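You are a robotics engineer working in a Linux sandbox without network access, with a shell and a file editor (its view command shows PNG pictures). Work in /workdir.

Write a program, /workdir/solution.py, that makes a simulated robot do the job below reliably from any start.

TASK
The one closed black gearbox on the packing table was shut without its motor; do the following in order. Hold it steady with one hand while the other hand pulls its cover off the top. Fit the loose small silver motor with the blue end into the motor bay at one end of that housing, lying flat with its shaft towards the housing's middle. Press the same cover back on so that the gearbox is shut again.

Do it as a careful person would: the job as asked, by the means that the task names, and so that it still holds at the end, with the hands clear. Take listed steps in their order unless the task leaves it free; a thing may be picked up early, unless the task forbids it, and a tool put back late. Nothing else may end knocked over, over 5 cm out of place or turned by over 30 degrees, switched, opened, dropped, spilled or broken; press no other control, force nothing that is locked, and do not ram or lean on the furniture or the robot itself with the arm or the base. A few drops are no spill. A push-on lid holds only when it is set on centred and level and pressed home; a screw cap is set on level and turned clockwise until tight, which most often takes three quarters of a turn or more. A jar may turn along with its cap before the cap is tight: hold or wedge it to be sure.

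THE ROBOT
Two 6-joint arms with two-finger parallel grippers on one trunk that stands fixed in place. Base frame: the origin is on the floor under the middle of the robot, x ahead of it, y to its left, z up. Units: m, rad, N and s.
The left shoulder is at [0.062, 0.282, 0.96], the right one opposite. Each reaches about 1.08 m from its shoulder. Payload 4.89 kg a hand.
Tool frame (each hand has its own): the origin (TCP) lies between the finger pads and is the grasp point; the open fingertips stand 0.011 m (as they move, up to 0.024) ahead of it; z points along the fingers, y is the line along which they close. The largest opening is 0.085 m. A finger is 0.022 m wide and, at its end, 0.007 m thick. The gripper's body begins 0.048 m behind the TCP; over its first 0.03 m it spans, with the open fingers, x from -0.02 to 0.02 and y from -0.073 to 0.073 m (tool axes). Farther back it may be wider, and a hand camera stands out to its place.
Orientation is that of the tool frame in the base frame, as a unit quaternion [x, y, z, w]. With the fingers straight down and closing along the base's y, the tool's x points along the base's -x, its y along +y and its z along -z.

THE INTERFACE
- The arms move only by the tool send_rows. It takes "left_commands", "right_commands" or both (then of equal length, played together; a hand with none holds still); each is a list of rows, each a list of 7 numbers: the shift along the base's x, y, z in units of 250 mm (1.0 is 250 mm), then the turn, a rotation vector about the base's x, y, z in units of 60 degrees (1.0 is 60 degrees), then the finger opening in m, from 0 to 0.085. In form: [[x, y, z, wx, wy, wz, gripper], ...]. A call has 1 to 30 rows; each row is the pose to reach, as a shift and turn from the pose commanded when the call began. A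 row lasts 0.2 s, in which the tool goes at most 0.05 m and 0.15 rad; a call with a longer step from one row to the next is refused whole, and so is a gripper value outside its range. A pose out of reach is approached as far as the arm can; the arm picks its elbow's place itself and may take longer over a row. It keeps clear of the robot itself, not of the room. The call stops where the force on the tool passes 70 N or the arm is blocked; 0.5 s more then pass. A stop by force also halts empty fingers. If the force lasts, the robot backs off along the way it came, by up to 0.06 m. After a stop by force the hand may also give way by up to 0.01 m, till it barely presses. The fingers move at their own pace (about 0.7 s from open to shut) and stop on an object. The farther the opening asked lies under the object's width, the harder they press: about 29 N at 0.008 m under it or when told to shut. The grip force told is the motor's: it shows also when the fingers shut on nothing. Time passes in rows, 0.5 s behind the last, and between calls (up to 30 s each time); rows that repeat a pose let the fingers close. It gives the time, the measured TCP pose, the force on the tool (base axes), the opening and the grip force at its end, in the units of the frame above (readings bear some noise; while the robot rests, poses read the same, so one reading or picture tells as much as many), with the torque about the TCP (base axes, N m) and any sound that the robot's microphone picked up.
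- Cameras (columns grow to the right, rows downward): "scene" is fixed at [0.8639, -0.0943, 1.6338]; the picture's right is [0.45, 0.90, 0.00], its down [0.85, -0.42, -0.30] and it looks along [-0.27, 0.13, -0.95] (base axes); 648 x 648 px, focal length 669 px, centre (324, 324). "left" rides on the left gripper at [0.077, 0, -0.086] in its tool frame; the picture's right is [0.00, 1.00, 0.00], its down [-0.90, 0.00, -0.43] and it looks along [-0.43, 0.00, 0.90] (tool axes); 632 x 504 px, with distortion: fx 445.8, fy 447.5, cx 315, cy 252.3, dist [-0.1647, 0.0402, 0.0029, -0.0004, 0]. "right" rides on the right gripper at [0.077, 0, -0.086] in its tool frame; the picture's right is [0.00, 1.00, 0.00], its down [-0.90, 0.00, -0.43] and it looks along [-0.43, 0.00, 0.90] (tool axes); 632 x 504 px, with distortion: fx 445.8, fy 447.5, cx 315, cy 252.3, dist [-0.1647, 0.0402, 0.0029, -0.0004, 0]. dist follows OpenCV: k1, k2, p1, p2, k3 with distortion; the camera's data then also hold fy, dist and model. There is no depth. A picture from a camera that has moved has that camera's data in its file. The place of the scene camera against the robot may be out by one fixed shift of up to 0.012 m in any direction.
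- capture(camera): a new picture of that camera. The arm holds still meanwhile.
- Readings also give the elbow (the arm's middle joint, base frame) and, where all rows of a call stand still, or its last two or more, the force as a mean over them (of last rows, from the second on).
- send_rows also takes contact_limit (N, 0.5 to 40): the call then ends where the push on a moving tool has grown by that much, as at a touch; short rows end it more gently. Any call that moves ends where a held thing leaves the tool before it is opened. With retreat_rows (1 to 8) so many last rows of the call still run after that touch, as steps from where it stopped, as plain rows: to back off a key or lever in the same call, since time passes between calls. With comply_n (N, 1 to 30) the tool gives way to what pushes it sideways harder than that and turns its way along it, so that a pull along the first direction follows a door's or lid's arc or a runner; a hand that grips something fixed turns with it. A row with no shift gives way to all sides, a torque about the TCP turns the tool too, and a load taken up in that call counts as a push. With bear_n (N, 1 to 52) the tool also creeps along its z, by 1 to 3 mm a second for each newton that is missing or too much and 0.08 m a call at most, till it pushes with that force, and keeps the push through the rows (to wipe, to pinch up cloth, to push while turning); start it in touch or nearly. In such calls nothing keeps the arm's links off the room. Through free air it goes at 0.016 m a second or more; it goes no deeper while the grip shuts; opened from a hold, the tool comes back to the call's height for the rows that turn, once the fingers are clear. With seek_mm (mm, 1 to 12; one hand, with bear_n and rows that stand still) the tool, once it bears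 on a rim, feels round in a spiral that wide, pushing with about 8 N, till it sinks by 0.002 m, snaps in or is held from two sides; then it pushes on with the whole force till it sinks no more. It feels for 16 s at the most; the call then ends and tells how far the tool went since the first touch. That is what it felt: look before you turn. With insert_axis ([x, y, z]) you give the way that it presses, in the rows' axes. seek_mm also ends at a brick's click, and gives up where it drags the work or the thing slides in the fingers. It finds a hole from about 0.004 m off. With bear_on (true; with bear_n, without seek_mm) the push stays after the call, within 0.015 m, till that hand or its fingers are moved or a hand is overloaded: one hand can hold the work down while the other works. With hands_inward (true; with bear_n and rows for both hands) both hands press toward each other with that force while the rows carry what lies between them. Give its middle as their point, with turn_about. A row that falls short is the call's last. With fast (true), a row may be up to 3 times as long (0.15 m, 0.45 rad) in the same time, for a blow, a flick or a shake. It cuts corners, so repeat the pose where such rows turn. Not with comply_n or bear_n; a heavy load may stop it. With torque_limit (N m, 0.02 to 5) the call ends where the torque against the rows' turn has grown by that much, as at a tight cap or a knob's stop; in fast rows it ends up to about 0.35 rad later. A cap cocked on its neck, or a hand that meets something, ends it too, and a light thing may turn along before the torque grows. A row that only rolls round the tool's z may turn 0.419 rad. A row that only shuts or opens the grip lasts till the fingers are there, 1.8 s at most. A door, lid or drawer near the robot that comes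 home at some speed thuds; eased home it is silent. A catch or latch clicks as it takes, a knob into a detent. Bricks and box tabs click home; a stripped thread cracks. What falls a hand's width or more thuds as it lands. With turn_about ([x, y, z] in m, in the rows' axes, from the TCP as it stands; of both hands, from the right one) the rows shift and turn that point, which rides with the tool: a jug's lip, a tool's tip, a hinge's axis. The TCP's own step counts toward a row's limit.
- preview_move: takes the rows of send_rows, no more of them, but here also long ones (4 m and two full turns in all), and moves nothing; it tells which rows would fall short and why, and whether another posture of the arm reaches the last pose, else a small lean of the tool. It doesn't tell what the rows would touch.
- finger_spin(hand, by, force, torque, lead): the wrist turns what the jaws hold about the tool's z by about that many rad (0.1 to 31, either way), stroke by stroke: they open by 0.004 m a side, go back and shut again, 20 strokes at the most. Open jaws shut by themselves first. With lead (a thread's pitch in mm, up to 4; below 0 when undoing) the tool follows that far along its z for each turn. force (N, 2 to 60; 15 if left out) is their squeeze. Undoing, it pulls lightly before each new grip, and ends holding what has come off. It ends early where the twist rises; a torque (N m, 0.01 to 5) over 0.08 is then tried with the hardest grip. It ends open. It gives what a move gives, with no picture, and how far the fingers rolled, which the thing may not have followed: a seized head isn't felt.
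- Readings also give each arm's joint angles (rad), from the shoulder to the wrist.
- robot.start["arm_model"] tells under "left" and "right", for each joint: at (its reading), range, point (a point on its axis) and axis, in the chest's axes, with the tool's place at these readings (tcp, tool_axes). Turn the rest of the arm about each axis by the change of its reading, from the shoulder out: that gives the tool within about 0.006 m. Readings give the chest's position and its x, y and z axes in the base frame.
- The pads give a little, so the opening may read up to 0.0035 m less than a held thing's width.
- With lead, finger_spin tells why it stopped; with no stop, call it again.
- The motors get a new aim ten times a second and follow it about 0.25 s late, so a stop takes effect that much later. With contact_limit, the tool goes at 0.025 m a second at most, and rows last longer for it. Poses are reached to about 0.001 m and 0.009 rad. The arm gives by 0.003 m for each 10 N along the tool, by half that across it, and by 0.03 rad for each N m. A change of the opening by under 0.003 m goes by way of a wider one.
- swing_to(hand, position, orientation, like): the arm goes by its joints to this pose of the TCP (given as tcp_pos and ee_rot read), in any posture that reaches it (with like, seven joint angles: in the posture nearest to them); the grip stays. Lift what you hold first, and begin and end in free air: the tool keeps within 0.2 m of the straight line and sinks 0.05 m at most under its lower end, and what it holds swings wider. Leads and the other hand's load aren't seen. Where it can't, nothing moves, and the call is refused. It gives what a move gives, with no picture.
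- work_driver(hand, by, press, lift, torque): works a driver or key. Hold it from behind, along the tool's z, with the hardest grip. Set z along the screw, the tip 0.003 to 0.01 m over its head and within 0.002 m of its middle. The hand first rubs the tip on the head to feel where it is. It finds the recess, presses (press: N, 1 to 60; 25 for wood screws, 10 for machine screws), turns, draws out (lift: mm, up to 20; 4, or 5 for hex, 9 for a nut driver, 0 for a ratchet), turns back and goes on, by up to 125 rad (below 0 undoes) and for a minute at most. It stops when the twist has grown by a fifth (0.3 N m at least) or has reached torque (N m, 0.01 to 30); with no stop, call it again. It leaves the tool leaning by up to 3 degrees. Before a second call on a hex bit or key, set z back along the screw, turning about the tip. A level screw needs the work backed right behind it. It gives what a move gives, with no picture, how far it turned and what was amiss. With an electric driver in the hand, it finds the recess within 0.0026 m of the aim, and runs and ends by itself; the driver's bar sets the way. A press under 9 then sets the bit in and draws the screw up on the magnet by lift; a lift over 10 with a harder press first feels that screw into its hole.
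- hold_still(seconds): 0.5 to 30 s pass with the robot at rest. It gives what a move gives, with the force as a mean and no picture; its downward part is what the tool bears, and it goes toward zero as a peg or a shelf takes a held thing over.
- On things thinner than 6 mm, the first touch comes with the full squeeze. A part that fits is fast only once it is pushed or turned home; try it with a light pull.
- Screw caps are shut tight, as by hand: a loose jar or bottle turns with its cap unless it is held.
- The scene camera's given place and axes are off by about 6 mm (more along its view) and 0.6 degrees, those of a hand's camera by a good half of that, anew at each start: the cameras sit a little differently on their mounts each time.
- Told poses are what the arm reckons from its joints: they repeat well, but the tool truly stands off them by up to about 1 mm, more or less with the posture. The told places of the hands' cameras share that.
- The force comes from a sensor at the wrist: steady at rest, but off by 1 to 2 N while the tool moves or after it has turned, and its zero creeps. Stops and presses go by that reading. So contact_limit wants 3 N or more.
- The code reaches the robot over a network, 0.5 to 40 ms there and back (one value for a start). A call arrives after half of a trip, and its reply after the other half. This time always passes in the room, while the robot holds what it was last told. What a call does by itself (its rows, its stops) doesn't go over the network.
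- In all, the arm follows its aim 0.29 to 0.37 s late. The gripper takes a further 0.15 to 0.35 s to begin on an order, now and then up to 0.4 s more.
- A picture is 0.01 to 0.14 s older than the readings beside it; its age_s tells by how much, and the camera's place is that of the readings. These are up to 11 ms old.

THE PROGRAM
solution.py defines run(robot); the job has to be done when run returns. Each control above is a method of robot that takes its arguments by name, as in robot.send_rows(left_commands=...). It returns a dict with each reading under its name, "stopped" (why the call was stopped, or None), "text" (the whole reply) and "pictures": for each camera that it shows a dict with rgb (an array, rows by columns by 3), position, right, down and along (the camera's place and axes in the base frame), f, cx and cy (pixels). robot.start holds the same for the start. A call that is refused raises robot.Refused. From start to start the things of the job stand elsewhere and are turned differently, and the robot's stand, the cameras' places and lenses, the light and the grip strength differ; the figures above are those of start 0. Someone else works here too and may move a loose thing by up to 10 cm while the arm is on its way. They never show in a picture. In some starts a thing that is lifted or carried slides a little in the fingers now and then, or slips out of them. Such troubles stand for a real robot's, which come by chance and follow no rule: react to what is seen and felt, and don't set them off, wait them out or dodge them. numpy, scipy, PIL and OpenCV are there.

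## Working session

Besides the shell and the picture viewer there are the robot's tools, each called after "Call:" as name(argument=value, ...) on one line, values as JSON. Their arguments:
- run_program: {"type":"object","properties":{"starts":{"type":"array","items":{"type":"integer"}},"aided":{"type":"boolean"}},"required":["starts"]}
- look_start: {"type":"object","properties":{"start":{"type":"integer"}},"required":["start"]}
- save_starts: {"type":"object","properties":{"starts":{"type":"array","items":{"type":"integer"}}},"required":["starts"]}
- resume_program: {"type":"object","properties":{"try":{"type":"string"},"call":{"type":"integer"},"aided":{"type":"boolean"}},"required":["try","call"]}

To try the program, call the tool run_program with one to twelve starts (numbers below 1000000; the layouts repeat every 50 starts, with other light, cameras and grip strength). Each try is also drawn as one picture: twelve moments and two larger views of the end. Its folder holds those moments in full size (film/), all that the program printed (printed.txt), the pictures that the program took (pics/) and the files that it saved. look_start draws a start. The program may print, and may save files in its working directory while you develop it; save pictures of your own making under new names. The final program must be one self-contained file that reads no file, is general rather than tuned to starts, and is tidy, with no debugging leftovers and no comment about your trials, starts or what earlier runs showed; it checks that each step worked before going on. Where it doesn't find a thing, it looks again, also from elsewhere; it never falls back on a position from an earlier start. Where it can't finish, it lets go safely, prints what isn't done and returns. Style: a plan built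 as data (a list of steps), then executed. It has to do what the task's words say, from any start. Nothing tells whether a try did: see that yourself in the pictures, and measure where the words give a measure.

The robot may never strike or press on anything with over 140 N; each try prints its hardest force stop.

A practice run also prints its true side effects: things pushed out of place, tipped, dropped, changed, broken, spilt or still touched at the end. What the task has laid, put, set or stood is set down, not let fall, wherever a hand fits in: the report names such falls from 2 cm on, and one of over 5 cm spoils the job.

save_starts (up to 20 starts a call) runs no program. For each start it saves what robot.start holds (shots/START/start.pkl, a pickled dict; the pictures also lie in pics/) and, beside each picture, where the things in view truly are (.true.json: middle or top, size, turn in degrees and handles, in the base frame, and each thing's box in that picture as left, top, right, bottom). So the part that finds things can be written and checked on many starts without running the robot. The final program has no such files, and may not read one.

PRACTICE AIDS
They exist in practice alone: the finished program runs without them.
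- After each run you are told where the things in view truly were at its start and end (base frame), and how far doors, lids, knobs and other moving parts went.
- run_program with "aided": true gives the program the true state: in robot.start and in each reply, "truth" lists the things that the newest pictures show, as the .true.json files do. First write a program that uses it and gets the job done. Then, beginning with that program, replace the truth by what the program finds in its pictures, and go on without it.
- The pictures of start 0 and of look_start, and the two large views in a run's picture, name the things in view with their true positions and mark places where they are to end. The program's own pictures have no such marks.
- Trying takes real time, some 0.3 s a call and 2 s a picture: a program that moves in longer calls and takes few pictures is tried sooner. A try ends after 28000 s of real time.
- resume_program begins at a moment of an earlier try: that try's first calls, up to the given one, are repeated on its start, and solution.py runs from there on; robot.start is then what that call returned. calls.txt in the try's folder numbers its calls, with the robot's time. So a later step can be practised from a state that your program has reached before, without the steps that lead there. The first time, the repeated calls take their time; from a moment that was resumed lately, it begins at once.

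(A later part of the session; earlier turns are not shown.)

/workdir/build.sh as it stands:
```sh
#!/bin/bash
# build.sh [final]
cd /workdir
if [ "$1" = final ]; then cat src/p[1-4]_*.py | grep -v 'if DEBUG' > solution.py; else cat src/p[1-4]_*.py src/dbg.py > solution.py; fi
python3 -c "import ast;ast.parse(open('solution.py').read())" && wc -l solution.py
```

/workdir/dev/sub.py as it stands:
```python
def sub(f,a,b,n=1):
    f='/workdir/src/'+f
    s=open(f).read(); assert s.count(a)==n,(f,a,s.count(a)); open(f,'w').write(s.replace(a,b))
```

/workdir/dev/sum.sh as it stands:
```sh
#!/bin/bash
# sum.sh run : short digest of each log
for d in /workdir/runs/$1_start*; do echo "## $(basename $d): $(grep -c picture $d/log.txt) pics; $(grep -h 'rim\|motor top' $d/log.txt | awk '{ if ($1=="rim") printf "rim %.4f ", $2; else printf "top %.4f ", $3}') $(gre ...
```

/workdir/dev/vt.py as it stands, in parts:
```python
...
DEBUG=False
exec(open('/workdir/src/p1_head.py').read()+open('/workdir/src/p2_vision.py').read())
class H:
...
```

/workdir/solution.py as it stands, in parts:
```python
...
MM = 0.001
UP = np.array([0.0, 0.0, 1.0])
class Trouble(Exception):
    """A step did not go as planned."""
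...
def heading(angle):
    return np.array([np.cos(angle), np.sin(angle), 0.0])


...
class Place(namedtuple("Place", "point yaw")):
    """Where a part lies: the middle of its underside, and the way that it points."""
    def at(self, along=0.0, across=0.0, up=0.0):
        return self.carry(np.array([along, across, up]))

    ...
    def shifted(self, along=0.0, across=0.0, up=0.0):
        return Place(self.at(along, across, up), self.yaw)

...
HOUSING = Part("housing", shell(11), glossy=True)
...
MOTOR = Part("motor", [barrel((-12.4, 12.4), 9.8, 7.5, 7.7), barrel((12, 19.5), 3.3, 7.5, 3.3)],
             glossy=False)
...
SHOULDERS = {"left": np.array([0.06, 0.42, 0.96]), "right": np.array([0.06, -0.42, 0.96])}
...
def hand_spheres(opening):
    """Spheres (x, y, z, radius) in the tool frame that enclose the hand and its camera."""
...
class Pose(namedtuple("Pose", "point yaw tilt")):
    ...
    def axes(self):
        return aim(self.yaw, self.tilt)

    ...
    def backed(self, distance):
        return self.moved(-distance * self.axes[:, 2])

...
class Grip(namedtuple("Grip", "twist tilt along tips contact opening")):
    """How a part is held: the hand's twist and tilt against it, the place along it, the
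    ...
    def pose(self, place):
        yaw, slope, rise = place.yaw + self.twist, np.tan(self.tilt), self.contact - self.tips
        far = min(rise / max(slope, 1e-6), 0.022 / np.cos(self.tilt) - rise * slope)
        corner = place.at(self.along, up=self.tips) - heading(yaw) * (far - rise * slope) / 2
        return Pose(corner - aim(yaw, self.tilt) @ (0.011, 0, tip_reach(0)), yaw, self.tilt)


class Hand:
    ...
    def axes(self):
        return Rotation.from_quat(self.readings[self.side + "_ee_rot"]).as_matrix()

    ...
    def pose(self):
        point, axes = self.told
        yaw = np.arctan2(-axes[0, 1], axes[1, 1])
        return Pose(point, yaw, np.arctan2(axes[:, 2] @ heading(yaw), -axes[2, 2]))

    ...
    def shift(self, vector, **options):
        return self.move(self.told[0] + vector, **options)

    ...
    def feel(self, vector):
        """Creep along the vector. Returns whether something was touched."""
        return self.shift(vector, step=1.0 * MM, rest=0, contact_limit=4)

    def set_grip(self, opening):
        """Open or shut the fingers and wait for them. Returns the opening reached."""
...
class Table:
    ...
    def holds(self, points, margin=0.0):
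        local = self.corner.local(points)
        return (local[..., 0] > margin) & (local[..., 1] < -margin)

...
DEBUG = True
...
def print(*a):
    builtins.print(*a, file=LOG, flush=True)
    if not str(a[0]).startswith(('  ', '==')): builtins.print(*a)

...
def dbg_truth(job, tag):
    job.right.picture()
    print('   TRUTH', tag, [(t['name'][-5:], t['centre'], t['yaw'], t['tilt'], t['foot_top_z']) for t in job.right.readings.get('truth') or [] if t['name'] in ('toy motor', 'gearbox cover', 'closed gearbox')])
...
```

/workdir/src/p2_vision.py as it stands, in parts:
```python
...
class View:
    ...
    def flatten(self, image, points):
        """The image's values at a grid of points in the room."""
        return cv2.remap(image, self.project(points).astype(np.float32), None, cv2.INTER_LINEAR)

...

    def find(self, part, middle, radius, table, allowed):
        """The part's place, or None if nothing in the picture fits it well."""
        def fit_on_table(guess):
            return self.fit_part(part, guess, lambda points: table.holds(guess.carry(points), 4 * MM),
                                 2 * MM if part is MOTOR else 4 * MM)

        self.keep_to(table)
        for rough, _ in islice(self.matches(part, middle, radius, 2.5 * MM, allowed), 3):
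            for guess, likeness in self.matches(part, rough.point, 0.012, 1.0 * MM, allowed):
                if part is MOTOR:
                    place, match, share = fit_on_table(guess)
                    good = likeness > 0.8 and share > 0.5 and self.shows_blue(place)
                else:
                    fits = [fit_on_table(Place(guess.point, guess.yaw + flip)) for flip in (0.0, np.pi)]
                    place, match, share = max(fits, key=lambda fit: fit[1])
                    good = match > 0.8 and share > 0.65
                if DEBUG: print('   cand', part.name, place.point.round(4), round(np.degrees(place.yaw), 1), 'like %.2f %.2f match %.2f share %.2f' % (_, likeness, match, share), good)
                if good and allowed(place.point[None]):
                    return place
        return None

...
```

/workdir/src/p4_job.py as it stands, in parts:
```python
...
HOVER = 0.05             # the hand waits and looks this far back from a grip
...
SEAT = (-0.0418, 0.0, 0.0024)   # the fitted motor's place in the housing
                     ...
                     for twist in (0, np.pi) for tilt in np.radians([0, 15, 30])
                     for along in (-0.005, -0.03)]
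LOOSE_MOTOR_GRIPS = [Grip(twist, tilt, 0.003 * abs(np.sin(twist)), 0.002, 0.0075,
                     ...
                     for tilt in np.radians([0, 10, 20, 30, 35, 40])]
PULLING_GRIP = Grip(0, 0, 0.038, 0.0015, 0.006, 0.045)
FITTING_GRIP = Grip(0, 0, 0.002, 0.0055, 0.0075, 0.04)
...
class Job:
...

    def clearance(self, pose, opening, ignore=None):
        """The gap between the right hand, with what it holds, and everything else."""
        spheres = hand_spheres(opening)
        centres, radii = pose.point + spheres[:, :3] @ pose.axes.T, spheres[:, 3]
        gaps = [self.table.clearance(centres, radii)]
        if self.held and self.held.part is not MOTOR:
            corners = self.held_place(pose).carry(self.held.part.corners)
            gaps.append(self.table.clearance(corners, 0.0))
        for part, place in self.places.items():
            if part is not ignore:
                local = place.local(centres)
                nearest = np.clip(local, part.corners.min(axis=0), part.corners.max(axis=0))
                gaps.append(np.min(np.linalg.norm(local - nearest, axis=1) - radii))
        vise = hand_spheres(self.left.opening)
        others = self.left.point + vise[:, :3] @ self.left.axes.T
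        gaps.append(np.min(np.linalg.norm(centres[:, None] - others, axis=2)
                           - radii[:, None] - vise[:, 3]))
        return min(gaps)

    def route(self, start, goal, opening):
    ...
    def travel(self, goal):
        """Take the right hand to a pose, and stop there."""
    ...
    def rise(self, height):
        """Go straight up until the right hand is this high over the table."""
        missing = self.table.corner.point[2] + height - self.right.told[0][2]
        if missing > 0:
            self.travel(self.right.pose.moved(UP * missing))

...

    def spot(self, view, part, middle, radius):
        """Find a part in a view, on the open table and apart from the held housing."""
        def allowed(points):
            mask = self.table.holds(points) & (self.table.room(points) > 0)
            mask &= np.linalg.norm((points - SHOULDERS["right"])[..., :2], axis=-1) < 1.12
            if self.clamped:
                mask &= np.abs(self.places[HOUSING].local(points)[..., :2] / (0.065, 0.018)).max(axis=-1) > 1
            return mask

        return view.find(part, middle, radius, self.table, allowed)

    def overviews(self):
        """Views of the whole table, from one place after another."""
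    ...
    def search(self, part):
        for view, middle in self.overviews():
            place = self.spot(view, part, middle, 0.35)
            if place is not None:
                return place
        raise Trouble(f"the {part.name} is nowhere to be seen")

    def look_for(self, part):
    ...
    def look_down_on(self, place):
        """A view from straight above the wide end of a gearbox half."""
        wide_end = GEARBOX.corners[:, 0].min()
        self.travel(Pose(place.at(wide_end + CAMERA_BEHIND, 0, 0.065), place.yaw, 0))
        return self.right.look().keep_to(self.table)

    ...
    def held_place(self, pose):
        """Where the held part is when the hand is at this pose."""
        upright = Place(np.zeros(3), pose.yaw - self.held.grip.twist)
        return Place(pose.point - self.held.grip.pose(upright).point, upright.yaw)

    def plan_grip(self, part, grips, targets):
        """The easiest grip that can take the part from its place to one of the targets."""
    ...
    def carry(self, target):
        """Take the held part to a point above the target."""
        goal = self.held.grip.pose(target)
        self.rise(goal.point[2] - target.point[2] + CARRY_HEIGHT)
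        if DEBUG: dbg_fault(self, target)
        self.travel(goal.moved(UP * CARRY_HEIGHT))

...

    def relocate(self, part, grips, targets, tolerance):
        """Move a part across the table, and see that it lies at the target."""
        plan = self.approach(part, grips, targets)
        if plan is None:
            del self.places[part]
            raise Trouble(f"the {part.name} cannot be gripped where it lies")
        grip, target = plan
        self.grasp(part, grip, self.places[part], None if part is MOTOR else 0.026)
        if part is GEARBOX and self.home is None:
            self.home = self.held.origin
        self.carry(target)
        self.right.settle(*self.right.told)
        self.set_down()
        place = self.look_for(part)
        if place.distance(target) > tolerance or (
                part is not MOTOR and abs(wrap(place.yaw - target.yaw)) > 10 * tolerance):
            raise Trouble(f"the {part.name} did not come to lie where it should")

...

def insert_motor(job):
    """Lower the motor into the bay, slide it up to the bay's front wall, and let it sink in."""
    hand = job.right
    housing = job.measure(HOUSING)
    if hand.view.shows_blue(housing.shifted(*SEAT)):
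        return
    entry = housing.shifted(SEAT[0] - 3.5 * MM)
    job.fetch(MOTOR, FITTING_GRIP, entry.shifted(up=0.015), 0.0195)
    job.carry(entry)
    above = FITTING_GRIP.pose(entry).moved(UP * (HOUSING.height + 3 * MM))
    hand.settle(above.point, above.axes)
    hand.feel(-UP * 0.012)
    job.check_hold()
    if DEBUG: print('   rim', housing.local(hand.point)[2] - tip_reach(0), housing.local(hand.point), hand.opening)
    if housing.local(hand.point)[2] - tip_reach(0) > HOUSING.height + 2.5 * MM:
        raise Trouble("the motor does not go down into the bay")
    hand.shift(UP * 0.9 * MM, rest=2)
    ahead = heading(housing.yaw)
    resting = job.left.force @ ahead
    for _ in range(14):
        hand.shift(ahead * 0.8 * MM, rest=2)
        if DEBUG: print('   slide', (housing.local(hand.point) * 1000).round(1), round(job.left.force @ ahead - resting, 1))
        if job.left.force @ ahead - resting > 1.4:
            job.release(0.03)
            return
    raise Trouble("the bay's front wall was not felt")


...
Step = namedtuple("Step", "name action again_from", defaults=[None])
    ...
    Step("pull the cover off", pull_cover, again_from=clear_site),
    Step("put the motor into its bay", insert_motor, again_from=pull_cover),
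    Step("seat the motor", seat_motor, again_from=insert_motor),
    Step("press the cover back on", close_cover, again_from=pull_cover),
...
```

```bash
cd /workdir && dev/sum.sh 023
```

```text
## 023_start105: 70 pics;    9 grasps
   TRUTH dropped cover row 0 of 6 [('arbox', [0.611, 0.229, 0.766], 135.0, 0, [0.76, 0.771]), ('motor', [0.916, 0.006, 0.768], -70.0, 0, [0.76, 0.775]), ('cover', [0.609, 0.226, 0.776], 135.0, 0, [0.771, 0.781])]
Could not pull the cover off: the cover slipped out of the fingers.
   TRUTH dropped motor row 12 of 20 [('arbox', [0.611, 0.229, 0.766], 135.0, 0, [0.76, 0.771]), ('motor', [0.802, 0.04, 0.768], 12.0, 180, [0.76, 0.775]), ('cover', [0.6, 0.149, 0.765], 135.0, 0, [0.76, 0.77])]
Could not put the motor into its bay: the motor slipped out of the fingers.
   TRUTH dropped motor_near row 15 of 21 [('arbox', [0.611, 0.229, 0.766], 135.0, 0, [0.76, 0.771]), ('motor', [0.667, 0.175, 0.768], 111.0, 180, [0.76, 0.775]), ('cover', [0.6, 0.149, 0.765], 135.0, 0, [0.76, 0.77])]
Could not put the motor into its bay: the motor slipped out of the fingers.
   TRUTH dropped motor_near row 4 of 8 [('arbox', [0.611, 0.229, 0.766], 135.0, 0, [0.76, 0.771]), ('motor', [0.656, 0.185, 0.771], 143.0, 167, [0.76, 0.782]), ('cover', [0.6, 0.149, 0.765], 135.0, 0, [0.76, 0.77])]
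Could not put the motor into its bay: the motor slipped out of the fingers.
   >> 307.2 right stopped in row 4 (right hand): the held thing left the tool; the commanded pose is now the measured one [0.6929 0.1475 0.8132] 0.0
Could not put the motor into its bay: the motor slipped out of the fingers.
Could not pull the cover off: the fingers did not close on the cover as they should.
Could not clear the work site: the motor is nowhere to be seen.
Could not clear the work site: the motor is nowhere to be seen.
Could not clear the work site: the motor is nowhere to be seen.
Could not clear the work site: the motor is nowhere to be seen.
Could not clear the work site: the motor is nowhere to be seen.
Could not clear the work site: the motor is nowhere to be seen.
Not done: clear the work site, bring the gearbox to the holding hand, hold the housing, pull the cover off, put the motor into its bay, seat the motor, press the cover back on, put the gearbox back, withdraw the hand.
## 023_start156: 39 pics; rim 0.0113 top 0.0167  p0.0  t5.5  9 grasps
   TRUTH dropped gearbox row 15 of 19 [('arbox', [0.553, 0.286, 0.765], 131.0, 0, [0.76, 0.771]), ('motor', [0.651, 0.013, 0.768], 8.0, 0, [0.76, 0.775]), ('cover', [0.553, 0.286, 0.776], 131.0, 0, [0.771, 0.781])]
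Could not bring the gearbox to the holding hand: the gearbox slipped out of the fingers.
   TRUTH dropped cover row 2 of 6 [('arbox', [0.54, 0.303, 0.766], 135.0, 0, [0.76, 0.771]), ('motor', [0.651, 0.013, 0.768], 8.0, 0, [0.76, 0.775]), ('cover', [0.526, 0.229, 0.765], 135.0, 0, [0.76, 0.77])]
Could not pull the cover off: the cover slipped out of the fingers.
   TRUTH dropped motor_near row 15 of 22 [('arbox', [0.54, 0.303, 0.766], 135.0, 0, [0.76, 0.771]), ('motor', [0.582, 0.233, 0.768], 113.0, 0, [0.76, 0.775]), ('cover', [0.526, 0.229, 0.765], 135.0, 0, [0.76, 0.77])]
Could not put the motor into its bay: the motor slipped out of the fingers.
   TRUTH dropped motor row 1 of 7 [('arbox', [0.54, 0.303, 0.766], 135.0, 0, [0.76, 0.771]), ('motor', [0.621, 0.206, 0.768], 115.0, 0, [0.76, 0.775]), ('cover', [0.526, 0.229, 0.765], 135.0, 0, [0.76, 0.77])]
Could not put the motor into its bay: the motor slipped out of the fingers.
   TRUTH dropped motor_near row 0 of 6 [('arbox', [0.54, 0.303, 0.766], 135.0, 0, [0.76, 0.771]), ('motor', [0.601, 0.232, 0.768], 121.0, 0, [0.76, 0.775]), ('cover', [0.526, 0.229, 0.765], 135.0, 0, [0.76, 0.77])]
Could not put the motor into its bay: the motor slipped out of the fingers.
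## 023_start207: 49 pics; rim 0.0113 top 0.0175 top 0.0172 top 0.0173 top 0.0174 top 0.0173 top 0.0171    5 grasps
   TRUTH dropped motor row 6 of 10 [('arbox', [0.791, -0.013, 0.765], 45.0, 0, [0.76, 0.771]), ('motor', [0.707, 0.142, 0.768], 134.0, 0, [0.76, 0.775]), ('cover', [0.791, -0.013, 0.776], 45.0, 0, [0.771, 0.781])]
Could not clear the work site: the motor slipped out of the fingers.
   TRUTH dropped gearbox row 3 of 19 [('arbox', [0.73, 0.052, 0.765], 72.0, 0, [0.76, 0.771]), ('motor', [0.707, 0.142, 0.768], 134.0, 0, [0.76, 0.775]), ('cover', [0.73, 0.052, 0.776], 72.0, 0, [0.771, 0.781])]
Could not bring the gearbox to the holding hand: the gearbox slipped out of the fingers.
   TRUTH dropped cover row 1 of 6 [('arbox', [0.579, 0.264, 0.766], 135.0, 0, [0.76, 0.771]), ('motor', [0.707, 0.142, 0.768], 134.0, 0, [0.76, 0.775]), ('cover', [0.572, 0.209, 0.765], 137.0, 0, [0.76, 0.77])]
Could not pull the cover off: the cover slipped out of the fingers.
Could not press the cover back on: the cover cannot be gripped where it lies.
Could not press the cover back on: the cover cannot be gripped where it lies.
Could not press the cover back on: the cover cannot be gripped where it lies.
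Could not press the cover back on: the cover cannot be gripped where it lies.
Could not press the cover back on: the cover cannot be gripped where it lies.
Could not press the cover back on: the cover cannot be gripped where it lies.
Not done: press the cover back on, put the gearbox back, withdraw the hand.
## 023_start259: 47 pics; rim 0.0110 top 0.0173 top 0.0174 top 0.0171 top 0.0171 top 0.0171 top 0.0173    5 grasps
   TRUTH dropped gearbox row 0 of 17 [('arbox', [0.71, 0.008, 0.765], 52.0, 0, [0.76, 0.771]), ('motor', [0.673, 0.143, 0.768], 45.0, 0, [0.76, 0.775]), ('cover', [0.71, 0.008, 0.776], 52.0, 0, [0.771, 0.781])]
Could not bring the gearbox to the holding hand: the gearbox slipped out of the fingers.
   TRUTH dropped cover_near row 0 of 6 [('arbox', [0.572, 0.257, 0.766], 134.0, 0, [0.76, 0.771]), ('motor', [0.597, 0.229, 0.77], 134.0, 0, [0.762, 0.777]), ('cover', [0.567, 0.202, 0.765], 134.0, 0, [0.76, 0.77])]
Could not press the cover back on: the cover slipped out of the fingers.
Could not press the cover back on: the cover cannot be gripped where it lies.
Could not press the cover back on: the cover cannot be gripped where it lies.
Could not press the cover back on: the cover cannot be gripped where it lies.
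Could not press the cover back on: the cover cannot be gripped where it lies.
Could not press the cover back on: the cover cannot be gripped where it lies.
Not done: press the cover back on, put the gearbox back, withdraw the hand.
```

```bash
cd /workdir && python3 - <<'E'
import sys; sys.path.insert(0,'dev')
from sub import sub
f='p2_vision.py'
sub(f,'''    def find(self, part''','''    def blue_spot(self, middle, radius, allowed):
        """Where the motor's blue end is, however the motor lies, or None."""
        span = np.arange(-radius, radius, MM)
        grid = middle + np.stack([*np.meshgrid(span, span), np.full((len(span),) * 2, 0.012)], -1)
        blue = cv2.GaussianBlur(self.flatten(self.blue * self.seen, grid), (0, 0), 4) * allowed(grid)
        if DEBUG: print('   blue', blue.max().round(2), grid[np.unravel_index(np.argmax(blue), blue.shape)])
        if blue.max() < 0.15:
            return None
        return grid[np.unravel_index(np.argmax(blue), blue.shape)] - UP * 0.012

    def find(self, part''')
f='p4_job.py'
sub(f,'''PULLING_GRIP =''','''PRESSING_GRIPS = [Grip(twist, tilt, 0.0, 0.038, 0.04, 0.0)
                  for twist in np.radians([0, 90, 180, -90]) for tilt in np.radians([0, 15, 30])]
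PULLING_GRIP =''')
sub(f,'''    def clearance(self, pose, opening, ignore=None):
        """The gap between the right hand, with what it holds, and everything else."""
        spheres = hand_spheres(opening)
        centres, radii = pose.point + spheres[:, :3] @ pose.axes.T, spheres[:, 3]
        gaps = [self.table.clearance(centres, radii)]
        if self.held and self.held.part is not MOTOR:
            corners = self.held_place(pose).carry(self.held.part.corners)
            gaps.append(self.table.clearance(corners, 0.0))
        for part, place in self.places.items():
            if part is not ignore:
                local = place.local(centres)
                nearest = np.clip(local, part.corners.min(axis=0), part.corners.max(axis=0))
                gaps.append(np.min(np.linalg.norm(local - nearest, axis=1) - radii))
        vise = hand_spheres(self.left.opening)
        others = self.left.point + vise[:, :3] @ self.left.axes.T
        gaps.append(np.min(np.linalg.norm(centres[:, None] - others, axis=2)
                           - radii[:, None] - vise[:, 3]))
        return min(gaps)
''','''    def gap(self, centres, radii, ignore):
        """The gap between spheres and the tall things, the other parts and the left hand."""
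        gaps = [self.table.clearance(centres, radii)]
        for part, place in self.places.items():
            if part is not ignore:
                local = place.local(centres)
                nearest = np.clip(local, part.corners.min(axis=0), part.corners.max(axis=0))
                gaps.append(np.min(np.linalg.norm(local - nearest, axis=1) - radii))
        vise = hand_spheres(self.left.opening)
        others = self.left.point + vise[:, :3] @ self.left.axes.T
        distances = np.linalg.norm(centres[:, None] - others, axis=2) - vise[:, 3]
        return min(*gaps, np.min(distances.min(axis=1) - radii))

    def clearance(self, pose, opening, ignore=None):
        """The gap between the right hand, with what it holds, and everything else."""
        spheres = hand_spheres(opening)
        gap = self.gap(pose.point + spheres[:, :3] @ pose.axes.T, spheres[:, 3], ignore)
        if self.held:
            corners = self.held_place(pose).carry(self.held.part.corners)
            gap = min(gap, self.table.clearance(corners, 0.0))
        return gap

    def elbow_room(self, part, place):
        """The gap between a part at this place and everything else, the table's edges too."""
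        corners = place.carry(part.corners)
        depth, across, _ = self.table.corner.local(place.point)
        return min(self.gap(corners, 0.0, part), depth - 0.04, -across - 0.04)
''')
sub(f,'''    def spot(self, view, part, middle, radius):
        """Find a part in a view, on the open table and apart from the held housing."""
        def allowed(points):
            mask = self.table.holds(points) & (self.table.room(points) > 0)
            mask &= np.linalg.norm((points - SHOULDERS["right"])[..., :2], axis=-1) < 1.12
            if self.clamped:
                mask &= np.abs(self.places[HOUSING].local(points)[..., :2] / (0.065, 0.018)).max(axis=-1) > 1
            return mask

        return view.find(part, middle, radius, self.table, allowed)
''','''    def near_housing(self, points, margin):
        if not self.clamped:
            return np.zeros(points.shape[:-1], bool)
        local = np.abs(self.places[HOUSING].local(points))
        return np.all(local[..., :2] < HOUSING.corners.max(axis=0)[:2] + margin, axis=-1)

    def on_open_table(self, points):
        reached = np.linalg.norm((points - SHOULDERS["right"])[..., :2], axis=-1) < 1.12
        return (reached & self.table.holds(points) & (self.table.room(points) > 0)
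                & ~self.near_housing(points, 5 * MM))

    def spot(self, view, part, middle, radius):
        return view.find(part, middle, radius, self.table, self.on_open_table)
''')
sub(f,'''        for view, middle in self.overviews():
            place = self.spot(view, part, middle, 0.35)
            if place is not None:
                return place
        raise Trouble(f"the {part.name} is nowhere to be seen")
''','''        """Look all over the table. A motor that shows only its blue end is first upset."""
        blue = None
        for view, middle in self.overviews():
            place = self.spot(view, part, middle, 0.35)
            if place is not None:
                return place
            if part is MOTOR and blue is None:
                blue = view.blue_spot(middle, 0.2, self.on_open_table)
        if blue is not None:
            self.drag(MOTOR, Place(blue, self.site.yaw))
            raise Trouble("the motor did not lie flat on the table")
        raise Trouble(f"the {part.name} is nowhere to be seen")
''')
sub(f,'''    def relocate(self, part, grips, targets, tolerance):''','''    def drag(self, part, place):
        """Press on a part with the shut fingertips, and slide it to where it has more room."""
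        def room(shift):
            return sum(self.elbow_room(part, Place(place.point + share * shift, place.yaw))
                       for share in (0.5, 1.0))

        self.places[part] = place
        shifts = sorted((0.05 * heading(angle) for angle in np.radians(np.arange(0, 360, 30))),
                        key=room, reverse=True)
        plan = self.plan_grip(part, PRESSING_GRIPS,
                              [Place(place.point + shift, place.yaw) for shift in shifts[:3]])
        if plan is None:
            raise Trouble(f"the {part.name} lies out of reach")
        grip, target = plan
        self.rise(0.085)
        self.right.set_grip(0.0)
        self.travel(grip.pose(place).backed(HOVER / 2))
        self.travel(grip.pose(place))
        touched = self.right.feel(-UP * 0.032)
        if DEBUG: print('   drag', part.name, touched, self.right.point, self.right.force, target.point - place.point)
        if touched:
            self.right.shift(target.point - place.point, step=0.004, contact_limit=15)
            self.places[part] = target
        if DEBUG: print('   dragged', self.right.point, self.right.force)
        self.rise(0.085)
        self.right.set_grip(0.05)
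        if DEBUG: dbg_truth(self, 'after drag')

    def relocate(self, part, grips, targets, tolerance):''')
sub(f,'''            del self.places[part]
            raise Trouble(f"the {part.name} cannot be gripped where it lies")''','''            self.drag(part, self.search(part))
            raise Trouble(f"the {part.name} could not be gripped where it lay")''')
sub(f,'''def insert_motor(job):''','''def clear_bay(job):
    """Drag the motor away if it has fallen on or against the housing and not into its bay."""
    housing = job.places[HOUSING]
    view = job.look_down_on(housing.shifted(-0.045))
    blue = view.blue_spot(housing.at(-0.04), 0.07, lambda points: job.near_housing(points, 0.028))
    if blue is not None:
        along, across, _ = housing.local(blue)
        if abs(along - SEAT[0] + 0.012) > 0.008 or abs(across) > 0.006:
            job.drag(MOTOR, Place(blue, housing.yaw))
            raise Trouble("the motor lay against the housing")


def insert_motor(job):''')
sub(f,'''    Step("put the motor into its bay", insert_motor, again_from=pull_cover),
    Step("seat the motor", seat_motor, again_from=insert_motor),''','''    Step("clear the motor bay", clear_bay),
    Step("put the motor into its bay", insert_motor, again_from=clear_bay),
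    Step("seat the motor", seat_motor, again_from=clear_bay),''')
sub(f,"for along in (-0.005, -0.03)]","for along in (-0.005, -0.045)]")
E
./build.sh; echo "CHAOS = dict(motor_near=2, motor=1, cover=1, cover_near=1, gearbox=1)" >> solution.py; sed -i "s/grep -h 'TRUTH/grep -h 'drag\\\\|TRUTH/" dev/sum.sh; sed -n '/motor_near row 4/,/Could not pull/p' runs/023_start105/log.txt | cut -c1-200 | head -40
```

```text
1417 solution.py
   TRUTH dropped motor_near row 4 of 8 [('arbox', [0.611, 0.229, 0.766], 135.0, 0, [0.76, 0.771]), ('motor', [0.656, 0.185, 0.771], 143.0, 167, [0.76, 0.782]), ('cover', [0.6, 0.149, 0.765], 135.0, 0,
Could not put the motor into its bay: the motor slipped out of the fingers.
== pull the cover off 280.1
   picture 29 287.5
   open? 0.8535564853556485 0.4385245901639344
== put the motor into its bay 287.5
   picture 30 288.8
   measure housing 0.86
   place housing [0.6109 0.2292 0.76  ] 135.2 err [ 0.3 -0.1] 0.2 tilt 0 z 0.766
   picture 31 292.1
   cand motor [0.658  0.1827 0.76  ] 147.2 like 0.87 0.98 match 0.43 share 1.00 True
   place motor [0.658  0.1827 0.76  ] 147.2 err [ 1.9 -0.2] 4.2 tilt 167 z 0.771
   picture 32 296.2
   cand motor [0.6572 0.1836 0.76  ] 146.4 like 0.83 0.90 match 0.40 share 1.00 True
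   place motor [0.6572 0.1836 0.76  ] 146.4 err [2.5 0.4] 3.4 tilt 167 z 0.771
   grasp motor [-0.175  0.     0.001  0.002  0.008  0.041] 0.026 err [ 0.0002 -0.      0.0003]
   carry motor
   >> 307.2 right stopped in row 4 (right hand): the held thing left the tool; the commanded pose is now the measured one [0.6929 0.1475 0.8132] 0.0
Could not put the motor into its bay: the motor slipped out of the fingers.
== pull the cover off 307.2
   picture 33 315.6
   open? 0.5574468085106383 0.6694915254237288
   grasp cover [0.    0.    0.038 0.002 0.006 0.045] 0.0 err [-0.0001 -0.0001 -0.0006]
Could not pull the cover off: the fingers did not close on the cover as they should.
```

Call:
run_program(starts=[105,207,259], aided=true)

```text
start 105: the program ran to its end; ended at 753 s after 417 calls; force stops 0; side effects: housing shut/cap tipped; housing shut was pushed out of place; picture: runs/024_start105/film.png
truly, at the start (base frame, m): closed gearbox middle [0.95, -0.171, 0.765], turned 45.0 degrees; toy motor middle [0.916, 0.006, 0.768], turned -70.0 degrees; motor bay top [0.922, -0.199, 0.762], turned 45.0 degrees; gearbox cover middle [0.95, -0.171, 0.776], turned 45.0 degrees; top left spares cabinet drawer middle [0.967, 0.183, 1.008], slid to 0.0 (shut 0.0, open 0.125); second left spares cabinet drawer middle [0.967, 0.183, 0.935], slid to 0.0 (shut 0.0, open 0.125); third left spares cabinet drawer middle [0.967, 0.183, 0.862], slid to 0.0 (shut 0.0, open 0.125)
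truly, at the end (base frame, m): closed gearbox middle [0.611, 0.23, 0.765], turned 135.0 degrees; toy motor middle [0.638, 0.203, 0.77], turned 135.0 degrees; motor bay top [0.639, 0.203, 0.762], turned 135.0 degrees; gearbox cover middle [0.596, 0.186, 0.765], turned 139.0 degrees; top left spares cabinet drawer middle [0.967, 0.183, 1.008], slid to 0.0 (shut 0.0, open 0.125); second left spares cabinet drawer middle [0.967, 0.183, 0.935], slid to 0.0 (shut 0.0, open 0.125); top second spares cabinet drawer middle [1.035, 0.115, 1.008], slid to 0.0 (shut 0.0, open 0.125); third left spares cabinet drawer middle [0.967, 0.183, 0.862], slid to 0.0 (shut 0.0, open 0.125); second second spares cabinet drawer middle [1.035, 0.115, 0.935], slid to 0.0 (shut 0.0, open 0.125); bottom left spares cabinet drawer middle [0.967, 0.183, 0.789], slid to 0.0 (shut 0.0, open 0.125); third second spares cabinet drawer middle [1.035, 0.115, 0.862], slid to 0.0 (shut 0.0, open 0.125)
truly, parts that move: top left spares cabinet drawer slides from 0 (shut) to 125 (open) mm: 0 at the start, 0 to 0 on the way, 0 at the end; second left spares cabinet drawer slides from 0 (shut) to 125 (open) mm: 0 at the start, 0 to 0 on the way, 0 at the end; third left spares cabinet drawer slides from 0 (shut) to 125 (open) mm: 0 at the start, 0 to 0 on the way, 0 at the end; bottom left spares cabinet drawer slides from 0 (shut) to 125 (open) mm: 0 at the start, 0 to 0 on the way, 0 at the end; second second spares cabinet drawer slides from 0 (shut) to 125 (open) mm: 0 at the start, 0 to 0 on the way, 0 at the end; top second spares cabinet drawer slides from 0 (shut) to 125 (open) mm: 0 at the start, 0 to 0 on the way, 0 at the end; third second spares cabinet drawer slides from 0 (shut) to 125 (open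) mm: 0 at the start, 0 to 0 on the way, 0 at the end; bottom second spares cabinet drawer slides from 0 (shut) to 125 (open) mm: 0 at the start, 0 to 0 on the way, 0 at the end
Could not pull the cover off: the cover slipped out of the fingers.
Could not put the motor into its bay: the motor slipped out of the fingers.
Could not press the cover back on: the cover slipped out of the fingers.
Could not press the cover back on: the cover could not be gripped where it lay.
Could not press the cover back on: the cover is not seen at one place twice.
Could not press the cover back on: the cover is not seen at one place twice.
Could not press the cover back on: the cover is not seen at one place twice.
Could not press the cover back on: the cover is not seen at one place twice.
Not done: press the cover back on, put the gearbox back, withdraw the hand.

start 207: the program ran to its end; ended at 491 s after 330 calls; force stops 0; side effects: none; picture: runs/024_start207/film.png
truly, at the start (base frame, m): closed gearbox middle [0.791, -0.013, 0.765], turned 45.0 degrees; toy motor middle [0.707, 0.225, 0.768], turned 175.0 degrees; motor bay top [0.763, -0.04, 0.762], turned 45.0 degrees; top left spares cabinet drawer middle [0.932, 0.218, 1.008], slid to 0.0 (shut 0.0, open 0.125); second left spares cabinet drawer middle [0.932, 0.218, 0.935], slid to 0.0 (shut 0.0, open 0.125); third left spares cabinet drawer middle [0.932, 0.218, 0.862], slid to 0.0 (shut 0.0, open 0.125); bottom left spares cabinet drawer middle [0.932, 0.218, 0.789], slid to 0.0 (shut 0.0, open 0.125); top second spares cabinet drawer middle [1.0, 0.149, 1.008], slid to 0.0 (shut 0.0, open 0.125); second second spares cabinet drawer middle [1.0, 0.149, 0.935], slid to 0.0 (shut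 0.0, open 0.125); gearbox cover middle [0.791, -0.013, 0.776], turned 45.0 degrees; third second spares cabinet drawer middle [1.0, 0.149, 0.862], slid to 0.0 (shut 0.0, open 0.125); bottom second spares cabinet drawer middle [1.0, 0.149, 0.789], slid to 0.0 (shut 0.0, open 0.125)
truly, at the end (base frame, m): closed gearbox middle [0.795, -0.009, 0.765], turned 45.0 degrees; toy motor middle [0.769, -0.036, 0.77], turned 45.0 degrees; motor bay top [0.768, -0.036, 0.762], turned 45.0 degrees; gearbox cover middle [0.795, -0.009, 0.776], turned 45.0 degrees; second second spares cabinet drawer middle [1.0, 0.149, 0.935], slid to 0.0 (shut 0.0, open 0.125); third second spares cabinet drawer middle [1.0, 0.149, 0.862], slid to 0.0 (shut 0.0, open 0.125); second left spares cabinet drawer middle [0.932, 0.218, 0.935], slid to 0.0 (shut 0.0, open 0.125); third left spares cabinet drawer middle [0.932, 0.218, 0.862], slid to 0.0 (shut 0.0, open 0.125); top second spares cabinet drawer middle [1.0, 0.149, 1.008], slid to 0.0 (shut 0.0, open 0.125); top left spares cabinet drawer middle [0.932, 0.218, 1.008], slid to 0.0 (shut 0.0, open 0.125); bottom second spares cabinet drawer middle [1.0, 0.149, 0.789], slid to 0.0 (shut 0.0, open 0.125); third third spares cabinet drawer middle [1.069, 0.081, 0.862], slid to 0.0 (shut 0.0, open 0.125); bottom left spares cabinet drawer middle [0.932, 0.218, 0.789], slid to 0.0 (shut 0.0, open 0.125); bottom third spares cabinet drawer middle [1.069, 0.081, 0.789], slid to 0.0 (shut 0.0, open 0.125); toothed rack middle [1.068, 0.074, 0.775], turned -52.0 degrees; third right spares cabinet drawer middle [1.137, 0.012, 0.862], slid to 0.0 (shut 0.0, open 0.125)
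truly, parts that move: top left spares cabinet drawer slides from 0 (shut) to 125 (open) mm: 0 at the start, 0 to 0 on the way, 0 at the end; second left spares cabinet drawer slides from 0 (shut) to 125 (open) mm: 0 at the start, 0 to 0 on the way, 0 at the end; third left spares cabinet drawer slides from 0 (shut) to 125 (open) mm: 0 at the start, 0 to 0 on the way, 0 at the end; bottom left spares cabinet drawer slides from 0 (shut) to 125 (open) mm: 0 at the start, 0 to 0 on the way, 0 at the end; top second spares cabinet drawer slides from 0 (shut) to 125 (open) mm: 0 at the start, 0 to 0 on the way, 0 at the end; second second spares cabinet drawer slides from 0 (shut) to 125 (open) mm: 0 at the start, 0 to 0 on the way, 0 at the end; third second spares cabinet drawer slides from 0 (shut) to 125 (open) mm: 0 at the start, 0 to 0 on the way, 0 at the end; bottom second spares cabinet drawer slides from 0 (shut) to 125 (open) mm: 0 at the start, 0 to 0 on the way, 0 at the end
Could not clear the work site: the motor slipped out of the fingers.
Could not bring the gearbox to the holding hand: the gearbox slipped out of the fingers.
Could not pull the cover off: the cover slipped out of the fingers.
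Could not put the motor into its bay: the motor slipped out of the fingers.
Could not put the motor into its bay: the motor slipped out of the fingers.
Could not clear the motor bay: the motor lay against the housing.
Could not press the cover back on: the cover slipped out of the fingers.
The motor is fitted and the gearbox is shut.

start 259: the program ran to its end; ended at 318 s after 201 calls; force stops 0; side effects: housing shut was pushed out of place; picture: runs/024_start259/film.png
truly, at the start (base frame, m): closed gearbox middle [0.723, -0.016, 0.765], turned 45.0 degrees; toy motor middle [0.673, 0.143, 0.768], turned 45.0 degrees; motor bay top [0.696, -0.044, 0.762], turned 45.0 degrees; top left spares cabinet drawer middle [0.896, 0.183, 1.008], slid to 0.0 (shut 0.0, open 0.125); second left spares cabinet drawer middle [0.896, 0.183, 0.935], slid to 0.0 (shut 0.0, open 0.125); gearbox cover middle [0.723, -0.016, 0.776], turned 45.0 degrees; third left spares cabinet drawer middle [0.896, 0.183, 0.862], slid to 0.0 (shut 0.0, open 0.125); bottom left spares cabinet drawer middle [0.896, 0.183, 0.789], slid to 0.0 (shut 0.0, open 0.125); top second spares cabinet drawer middle [0.965, 0.114, 1.008], slid to 0.0 (shut 0.0, open 0.125); second second spares cabinet drawer middle [0.965, 0.114, 0.935], slid to 0.0 (shut 0.0, open 0.125)
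truly, at the end (base frame, m): closed gearbox middle [0.571, 0.257, 0.765], turned 135.0 degrees; toy motor middle [0.626, 0.201, 0.768], turned 109.0 degrees; motor bay top [0.599, 0.23, 0.762], turned 135.0 degrees; gearbox cover middle [0.556, 0.177, 0.765], turned 134.0 degrees; third left spares cabinet drawer middle [0.896, 0.183, 0.862], slid to 0.0 (shut 0.0, open 0.125); bottom left spares cabinet drawer middle [0.896, 0.183, 0.789], slid to 0.0 (shut 0.0, open 0.125); second left spares cabinet drawer middle [0.896, 0.183, 0.935], slid to 0.0 (shut 0.0, open 0.125); top left spares cabinet drawer middle [0.896, 0.183, 1.008], slid to 0.0 (shut 0.0, open 0.125); third second spares cabinet drawer middle [0.965, 0.114, 0.862], slid to 0.0 (shut 0.0, open 0.125); bottom second spares cabinet drawer middle [0.965, 0.114, 0.789], slid to 0.0 (shut 0.0, open 0.125); second second spares cabinet drawer middle [0.965, 0.114, 0.935], slid to 0.0 (shut 0.0, open 0.125); top second spares cabinet drawer middle [0.965, 0.114, 1.008], slid to 0.0 (shut 0.0, open 0.125); toothed rack middle [1.005, 0.016, 0.775], turned -29.0 degrees; third third spares cabinet drawer middle [1.033, 0.046, 0.862], slid to 0.0 (shut 0.0, open 0.125); bottom third spares cabinet drawer middle [1.033, 0.046, 0.789], slid to 0.0 (shut 0.0, open 0.125); second third spares cabinet drawer middle [1.033, 0.046, 0.935], slid to 0.0 (shut 0.0, open 0.125)
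truly, parts that move: top left spares cabinet drawer slides from 0 (shut) to 125 (open) mm: 0 at the start, 0 to 0 on the way, 0 at the end; second left spares cabinet drawer slides from 0 (shut) to 125 (open) mm: 0 at the start, 0 to 0 on the way, 0 at the end; third left spares cabinet drawer slides from 0 (shut) to 125 (open) mm: 0 at the start, 0 to 0 on the way, 0 at the end; bottom left spares cabinet drawer slides from 0 (shut) to 125 (open) mm: 0 at the start, 0 to 0 on the way, 0 at the end; top second spares cabinet drawer slides from 0 (shut) to 125 (open) mm: 0 at the start, 0 to 0 on the way, 0 at the end; second second spares cabinet drawer slides from 0 (shut) to 125 (open) mm: 0 at the start, 0 to 0 on the way, 0 at the end; third second spares cabinet drawer slides from 0 (shut) to 125 (open) mm: 0 at the start, 0 to 0 on the way, 0 at the end; bottom second spares cabinet drawer slides from 0 (shut) to 125 (open) mm: 0 at the start, 0 to 0 on the way, 0 at the end
Could not bring the gearbox to the holding hand: the gearbox slipped out of the fingers.
Could not pull the cover off: the cover slipped out of the fingers.
Could not put the motor into its bay: the motor slipped out of the fingers.
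Could not clear the motor bay: the motor lay against the housing.
Could not clear the motor bay: the motor lay against the housing.
Could not clear the motor bay: the motor lay against the housing.
Could not clear the motor bay: the motor lay against the housing.
Could not clear the motor bay: the motor lay against the housing.
Could not clear the motor bay: the motor lay against the housing.
Not done: clear the motor bay, put the motor into its bay, seat the motor, press the cover back on, put the gearbox back, withdraw the hand.
```

```bash
cd /workdir && dev/sum.sh 024; grep -h 'blue' runs/024*/log.txt
```

```text
## 024_start105: 103 pics; rim 0.0115 top 0.0172 top 0.0172 top 0.0173 top 0.0174 top 0.0175 top 0.0174    6 grasps
   TRUTH dropped cover row 2 of 6 [('arbox', [0.611, 0.23, 0.766], 135.0, 0, [0.76, 0.771]), ('motor', [0.916, 0.006, 0.768], -70.0, 0, [0.76, 0.775]), ('cover', [0.596, 0.177, 0.765], 147.0, 0, [0.76, 0.77])]
Could not pull the cover off: the cover slipped out of the fingers.
   TRUTH dropped motor row 9 of 20 [('arbox', [0.611, 0.23, 0.766], 135.0, 0, [0.76, 0.771]), ('motor', [0.826, 0.054, 0.768], -7.0, 0, [0.76, 0.775]), ('cover', [0.596, 0.177, 0.765], 147.0, 0, [0.76, 0.77])]
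Could not put the motor into its bay: the motor slipped out of the fingers.
   TRUTH dropped cover_near row 5 of 9 [('arbox', [0.611, 0.23, 0.766], 135.0, 0, [0.76, 0.771]), ('motor', [0.638, 0.203, 0.77], 135.0, 0, [0.762, 0.777]), ('cover', [0.599, 0.19, 0.765], 132.0, 180, [0.76, 0.77])]
Could not press the cover back on: the cover slipped out of the fingers.
   drag cover False [0.6008 0.1872 0.7895] [0.1 0.  0.1] [ 0.   -0.05  0.  ]
   dragged [0.6008 0.1872 0.7895] [0.1 0.  0.1]
   TRUTH after drag [('arbox', [0.611, 0.23, 0.766], 135.0, 0, [0.76, 0.771]), ('motor', [0.638, 0.203, 0.77], 135.0, 0, [0.762, 0.777]), ('cover', [0.599, 0.19, 0.765], 132.0, 180, [0.76, 0.77])]
Could not press the cover back on: the cover could not be gripped where it lay.
Could not press the cover back on: the cover is not seen at one place twice.
Could not press the cover back on: the cover is not seen at one place twice.
Could not press the cover back on: the cover is not seen at one place twice.
Could not press the cover back on: the cover is not seen at one place twice.
Not done: press the cover back on, put the gearbox back, withdraw the hand.
## 024_start207: 52 pics; rim 0.0113 top 0.0171 top 0.0173  p0.0  t4.5  11 grasps
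   TRUTH dropped motor row 3 of 10 [('arbox', [0.791, -0.013, 0.765], 45.0, 0, [0.76, 0.771]), ('motor', [0.707, 0.176, 0.768], 152.0, 0, [0.76, 0.775]), ('cover', [0.791, -0.013, 0.776], 45.0, 0, [0.771, 0.781])]
Could not clear the work site: the motor slipped out of the fingers.
   TRUTH dropped gearbox row 10 of 19 [('arbox', [0.619, 0.175, 0.765], 118.0, 0, [0.76, 0.771]), ('motor', [0.707, 0.176, 0.768], 152.0, 0, [0.76, 0.775]), ('cover', [0.619, 0.175, 0.776], 118.0, 0, [0.771, 0.781])]
Could not bring the gearbox to the holding hand: the gearbox slipped out of the fingers.
   TRUTH dropped cover row 2 of 6 [('arbox', [0.578, 0.266, 0.766], 136.0, 0, [0.76, 0.771]), ('motor', [0.707, 0.176, 0.768], 152.0, 0, [0.76, 0.775]), ('cover', [0.565, 0.189, 0.765], 136.0, 0, [0.76, 0.77])]
Could not pull the cover off: the cover slipped out of the fingers.
   TRUTH dropped motor_near row 1 of 7 [('arbox', [0.578, 0.266, 0.766], 136.0, 0, [0.76, 0.771]), ('motor', [0.652, 0.208, 0.768], 144.0, 0, [0.76, 0.775]), ('cover', [0.565, 0.189, 0.765], 136.0, 0, [0.76, 0.77])]
Could not put the motor into its bay: the motor slipped out of the fingers.
   TRUTH dropped motor_near row 0 of 5 [('arbox', [0.578, 0.266, 0.766], 136.0, 0, [0.76, 0.771]), ('motor', [0.636, 0.218, 0.768], 141.0, 0, [0.76, 0.775]), ('cover', [0.565, 0.189, 0.765], 136.0, 0, [0.76, 0.77])]
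Could not put the motor into its bay: the motor slipped out of the fingers.
   drag motor True [0.6432 0.2124 0.7994] [-0.3  1.1  0.2] [ 0.0433 -0.025   0.    ]
   dragged [0.6864 0.1873 0.7989] [-0.2 -0.5 -0.6]
   TRUTH after drag [('arbox', [0.578, 0.266, 0.766], 136.0, 0, [0.76, 0.771]), ('motor', [0.644, 0.213, 0.768], 141.0, 0, [0.76, 0.775]), ('cover', [0.565, 0.189, 0.765], 136.0, 0, [0.76, 0.77])]
Could not clear the motor bay: the motor lay against the housing.
   TRUTH dropped cover_near row 0 of 6 [('arbox', [0.578, 0.266, 0.766], 136.0, 0, [0.76, 0.771]), ('motor', [0.606, 0.24, 0.77], 136.0, 0, [0.762, 0.777]), ('cover', [0.573, 0.207, 0.765], 133.0, 0, [0.76, 0.77])]
Could not press the cover back on: the cover slipped out of the fingers.
## 024_start259: 33 pics;    4 grasps
   TRUTH dropped gearbox row 3 of 17 [('arbox', [0.677, 0.069, 0.765], 73.0, 0, [0.76, 0.771]), ('motor', [0.673, 0.143, 0.768], 45.0, 0, [0.76, 0.775]), ('cover', [0.677, 0.069, 0.776], 73.0, 0, [0.771, 0.781])]
Could not bring the gearbox to the holding hand: the gearbox slipped out of the fingers.
   TRUTH dropped cover row 2 of 6 [('arbox', [0.571, 0.257, 0.766], 134.0, 0, [0.76, 0.771]), ('motor', [0.673, 0.143, 0.768], 45.0, 0, [0.76, 0.775]), ('cover', [0.556, 0.177, 0.765], 134.0, 0, [0.76, 0.77])]
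Could not pull the cover off: the cover slipped out of the fingers.
   TRUTH dropped motor_near row 10 of 17 [('arbox', [0.571, 0.257, 0.766], 134.0, 0, [0.76, 0.771]), ('motor', [0.621, 0.204, 0.768], 108.0, 0, [0.76, 0.775]), ('cover', [0.556, 0.177, 0.765], 134.0, 0, [0.76, 0.77])]
Could not put the motor into its bay: the motor slipped out of the fingers.
   drag motor True [0.6238 0.1919 0.7992] [ 0.6 -0.2  0.3] [ 0.0433 -0.025   0.    ]
   dragged [0.6674 0.1663 0.7991] [-0.1  0.3 -0.1]
   TRUTH after drag [('arbox', [0.571, 0.257, 0.766], 134.0, 0, [0.76, 0.771]), ('motor', [0.622, 0.203, 0.768], 108.0, 0, [0.76, 0.775]), ('cover', [0.556, 0.177, 0.765], 134.0, 0, [0.76, 0.77])]
Could not clear the motor bay: the motor lay against the housing.
   drag motor True [0.6239 0.1915 0.799 ] [-0.1 -0.1  0.5] [ 0.0433 -0.025   0.    ]
   dragged [0.667  0.1662 0.7983] [-0.1 -0.4  0. ]
   TRUTH after drag [('arbox', [0.571, 0.257, 0.766], 134.0, 0, [0.76, 0.771]), ('motor', [0.622, 0.203, 0.768], 108.0, 0, [0.76, 0.775]), ('cover', [0.556, 0.177, 0.765], 134.0, 0, [0.76, 0.77])]
Could not clear the motor bay: the motor lay against the housing.
   drag motor True [0.6239 0.191  0.7992] [-0.1  0.   1.1] [ 0.0433 -0.025   0.    ]
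   dragged [0.6674 0.1662 0.7985] [-0.4 -0.3  0. ]
   TRUTH after drag [('arbox', [0.571, 0.257, 0.766], 135.0, 0, [0.76, 0.771]), ('motor', [0.623, 0.203, 0.768], 108.0, 0, [0.76, 0.775]), ('cover', [0.556, 0.177, 0.765], 134.0, 0, [0.76, 0.77])]
Could not clear the motor bay: the motor lay against the housing.
   drag motor True [0.6234 0.1915 0.7991] [-0.6  0.3  0.5] [ 0.0433 -0.025   0.    ]
   dragged [0.6671 0.167  0.7988] [-0.1 -0.1 -0.2]
   TRUTH after drag [('arbox', [0.571, 0.257, 0.766], 135.0, 0, [0.76, 0.771]), ('motor', [0.623, 0.202, 0.768], 108.0, 0, [0.76, 0.775]), ('cover', [0.556, 0.177, 0.765], 134.0, 0, [0.76, 0.77])]
Could not clear the motor bay: the motor lay against the housing.
   drag motor True [0.6239 0.1917 0.799 ] [0.2 0.  0.5] [ 0.0433 -0.025   0.    ]
   dragged [0.6669 0.1666 0.7992] [-0.5  0.3  0.4]
   TRUTH after drag [('arbox', [0.571, 0.257, 0.766], 135.0, 0, [0.76, 0.771]), ('motor', [0.624, 0.201, 0.768], 108.0, 0, [0.76, 0.775]), ('cover', [0.556, 0.177, 0.765], 134.0, 0, [0.76, 0.77])]
Could not clear the motor bay: the motor lay against the housing.
   drag motor True [0.623  0.1913 0.7992] [0.6 0.5 0.3] [ 0.0433 -0.025   0.    ]
   dragged [0.6671 0.1662 0.7988] [ 0.1 -0.1  0. ]
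   TRUTH after drag [('arbox', [0.571, 0.257, 0.766], 135.0, 0, [0.76, 0.771]), ('motor', [0.626, 0.201, 0.768], 109.0, 0, [0.76, 0.775]), ('cover', [0.556, 0.177, 0.765], 134.0, 0, [0.76, 0.77])]
Could not clear the motor bay: the motor lay against the housing.
Not done: clear the motor bay, put the motor into its bay, seat the motor, press the cover back on, put the gearbox back, withdraw the hand.
   blue 0.0 [0.6386 0.2139 0.7719]
   blue 0.0 [0.6179 0.239  0.7719]
   blue 0.66 [0.6463 0.1947 0.7719]
   blue 0.66 [0.6461 0.1943 0.7719]
   blue 0.67 [0.6472 0.1943 0.7719]
   blue 0.67 [0.6472 0.1944 0.7719]
   blue 0.66 [0.6462 0.1943 0.7719]
   blue 0.0 [0.5358 0.169  0.7726]
   blue 0.0 [0.6491 0.2191 0.7726]
   blue 0.4 [0.6433 0.213  0.7726]
   blue 0.01 [0.6463 0.216  0.7726]
   blue 0.67 [0.6145 0.2321 0.7726]
   blue 0.0 [0.5741 0.264  0.7721]
   blue 0.55 [0.6237 0.1915 0.7721]
   blue 0.55 [0.6237 0.1915 0.7721]
   blue 0.51 [0.6237 0.1915 0.7721]
   blue 0.49 [0.6237 0.1915 0.7721]
   blue 0.47 [0.6237 0.1915 0.7721]
   blue 0.38 [0.6237 0.1915 0.7721]
```

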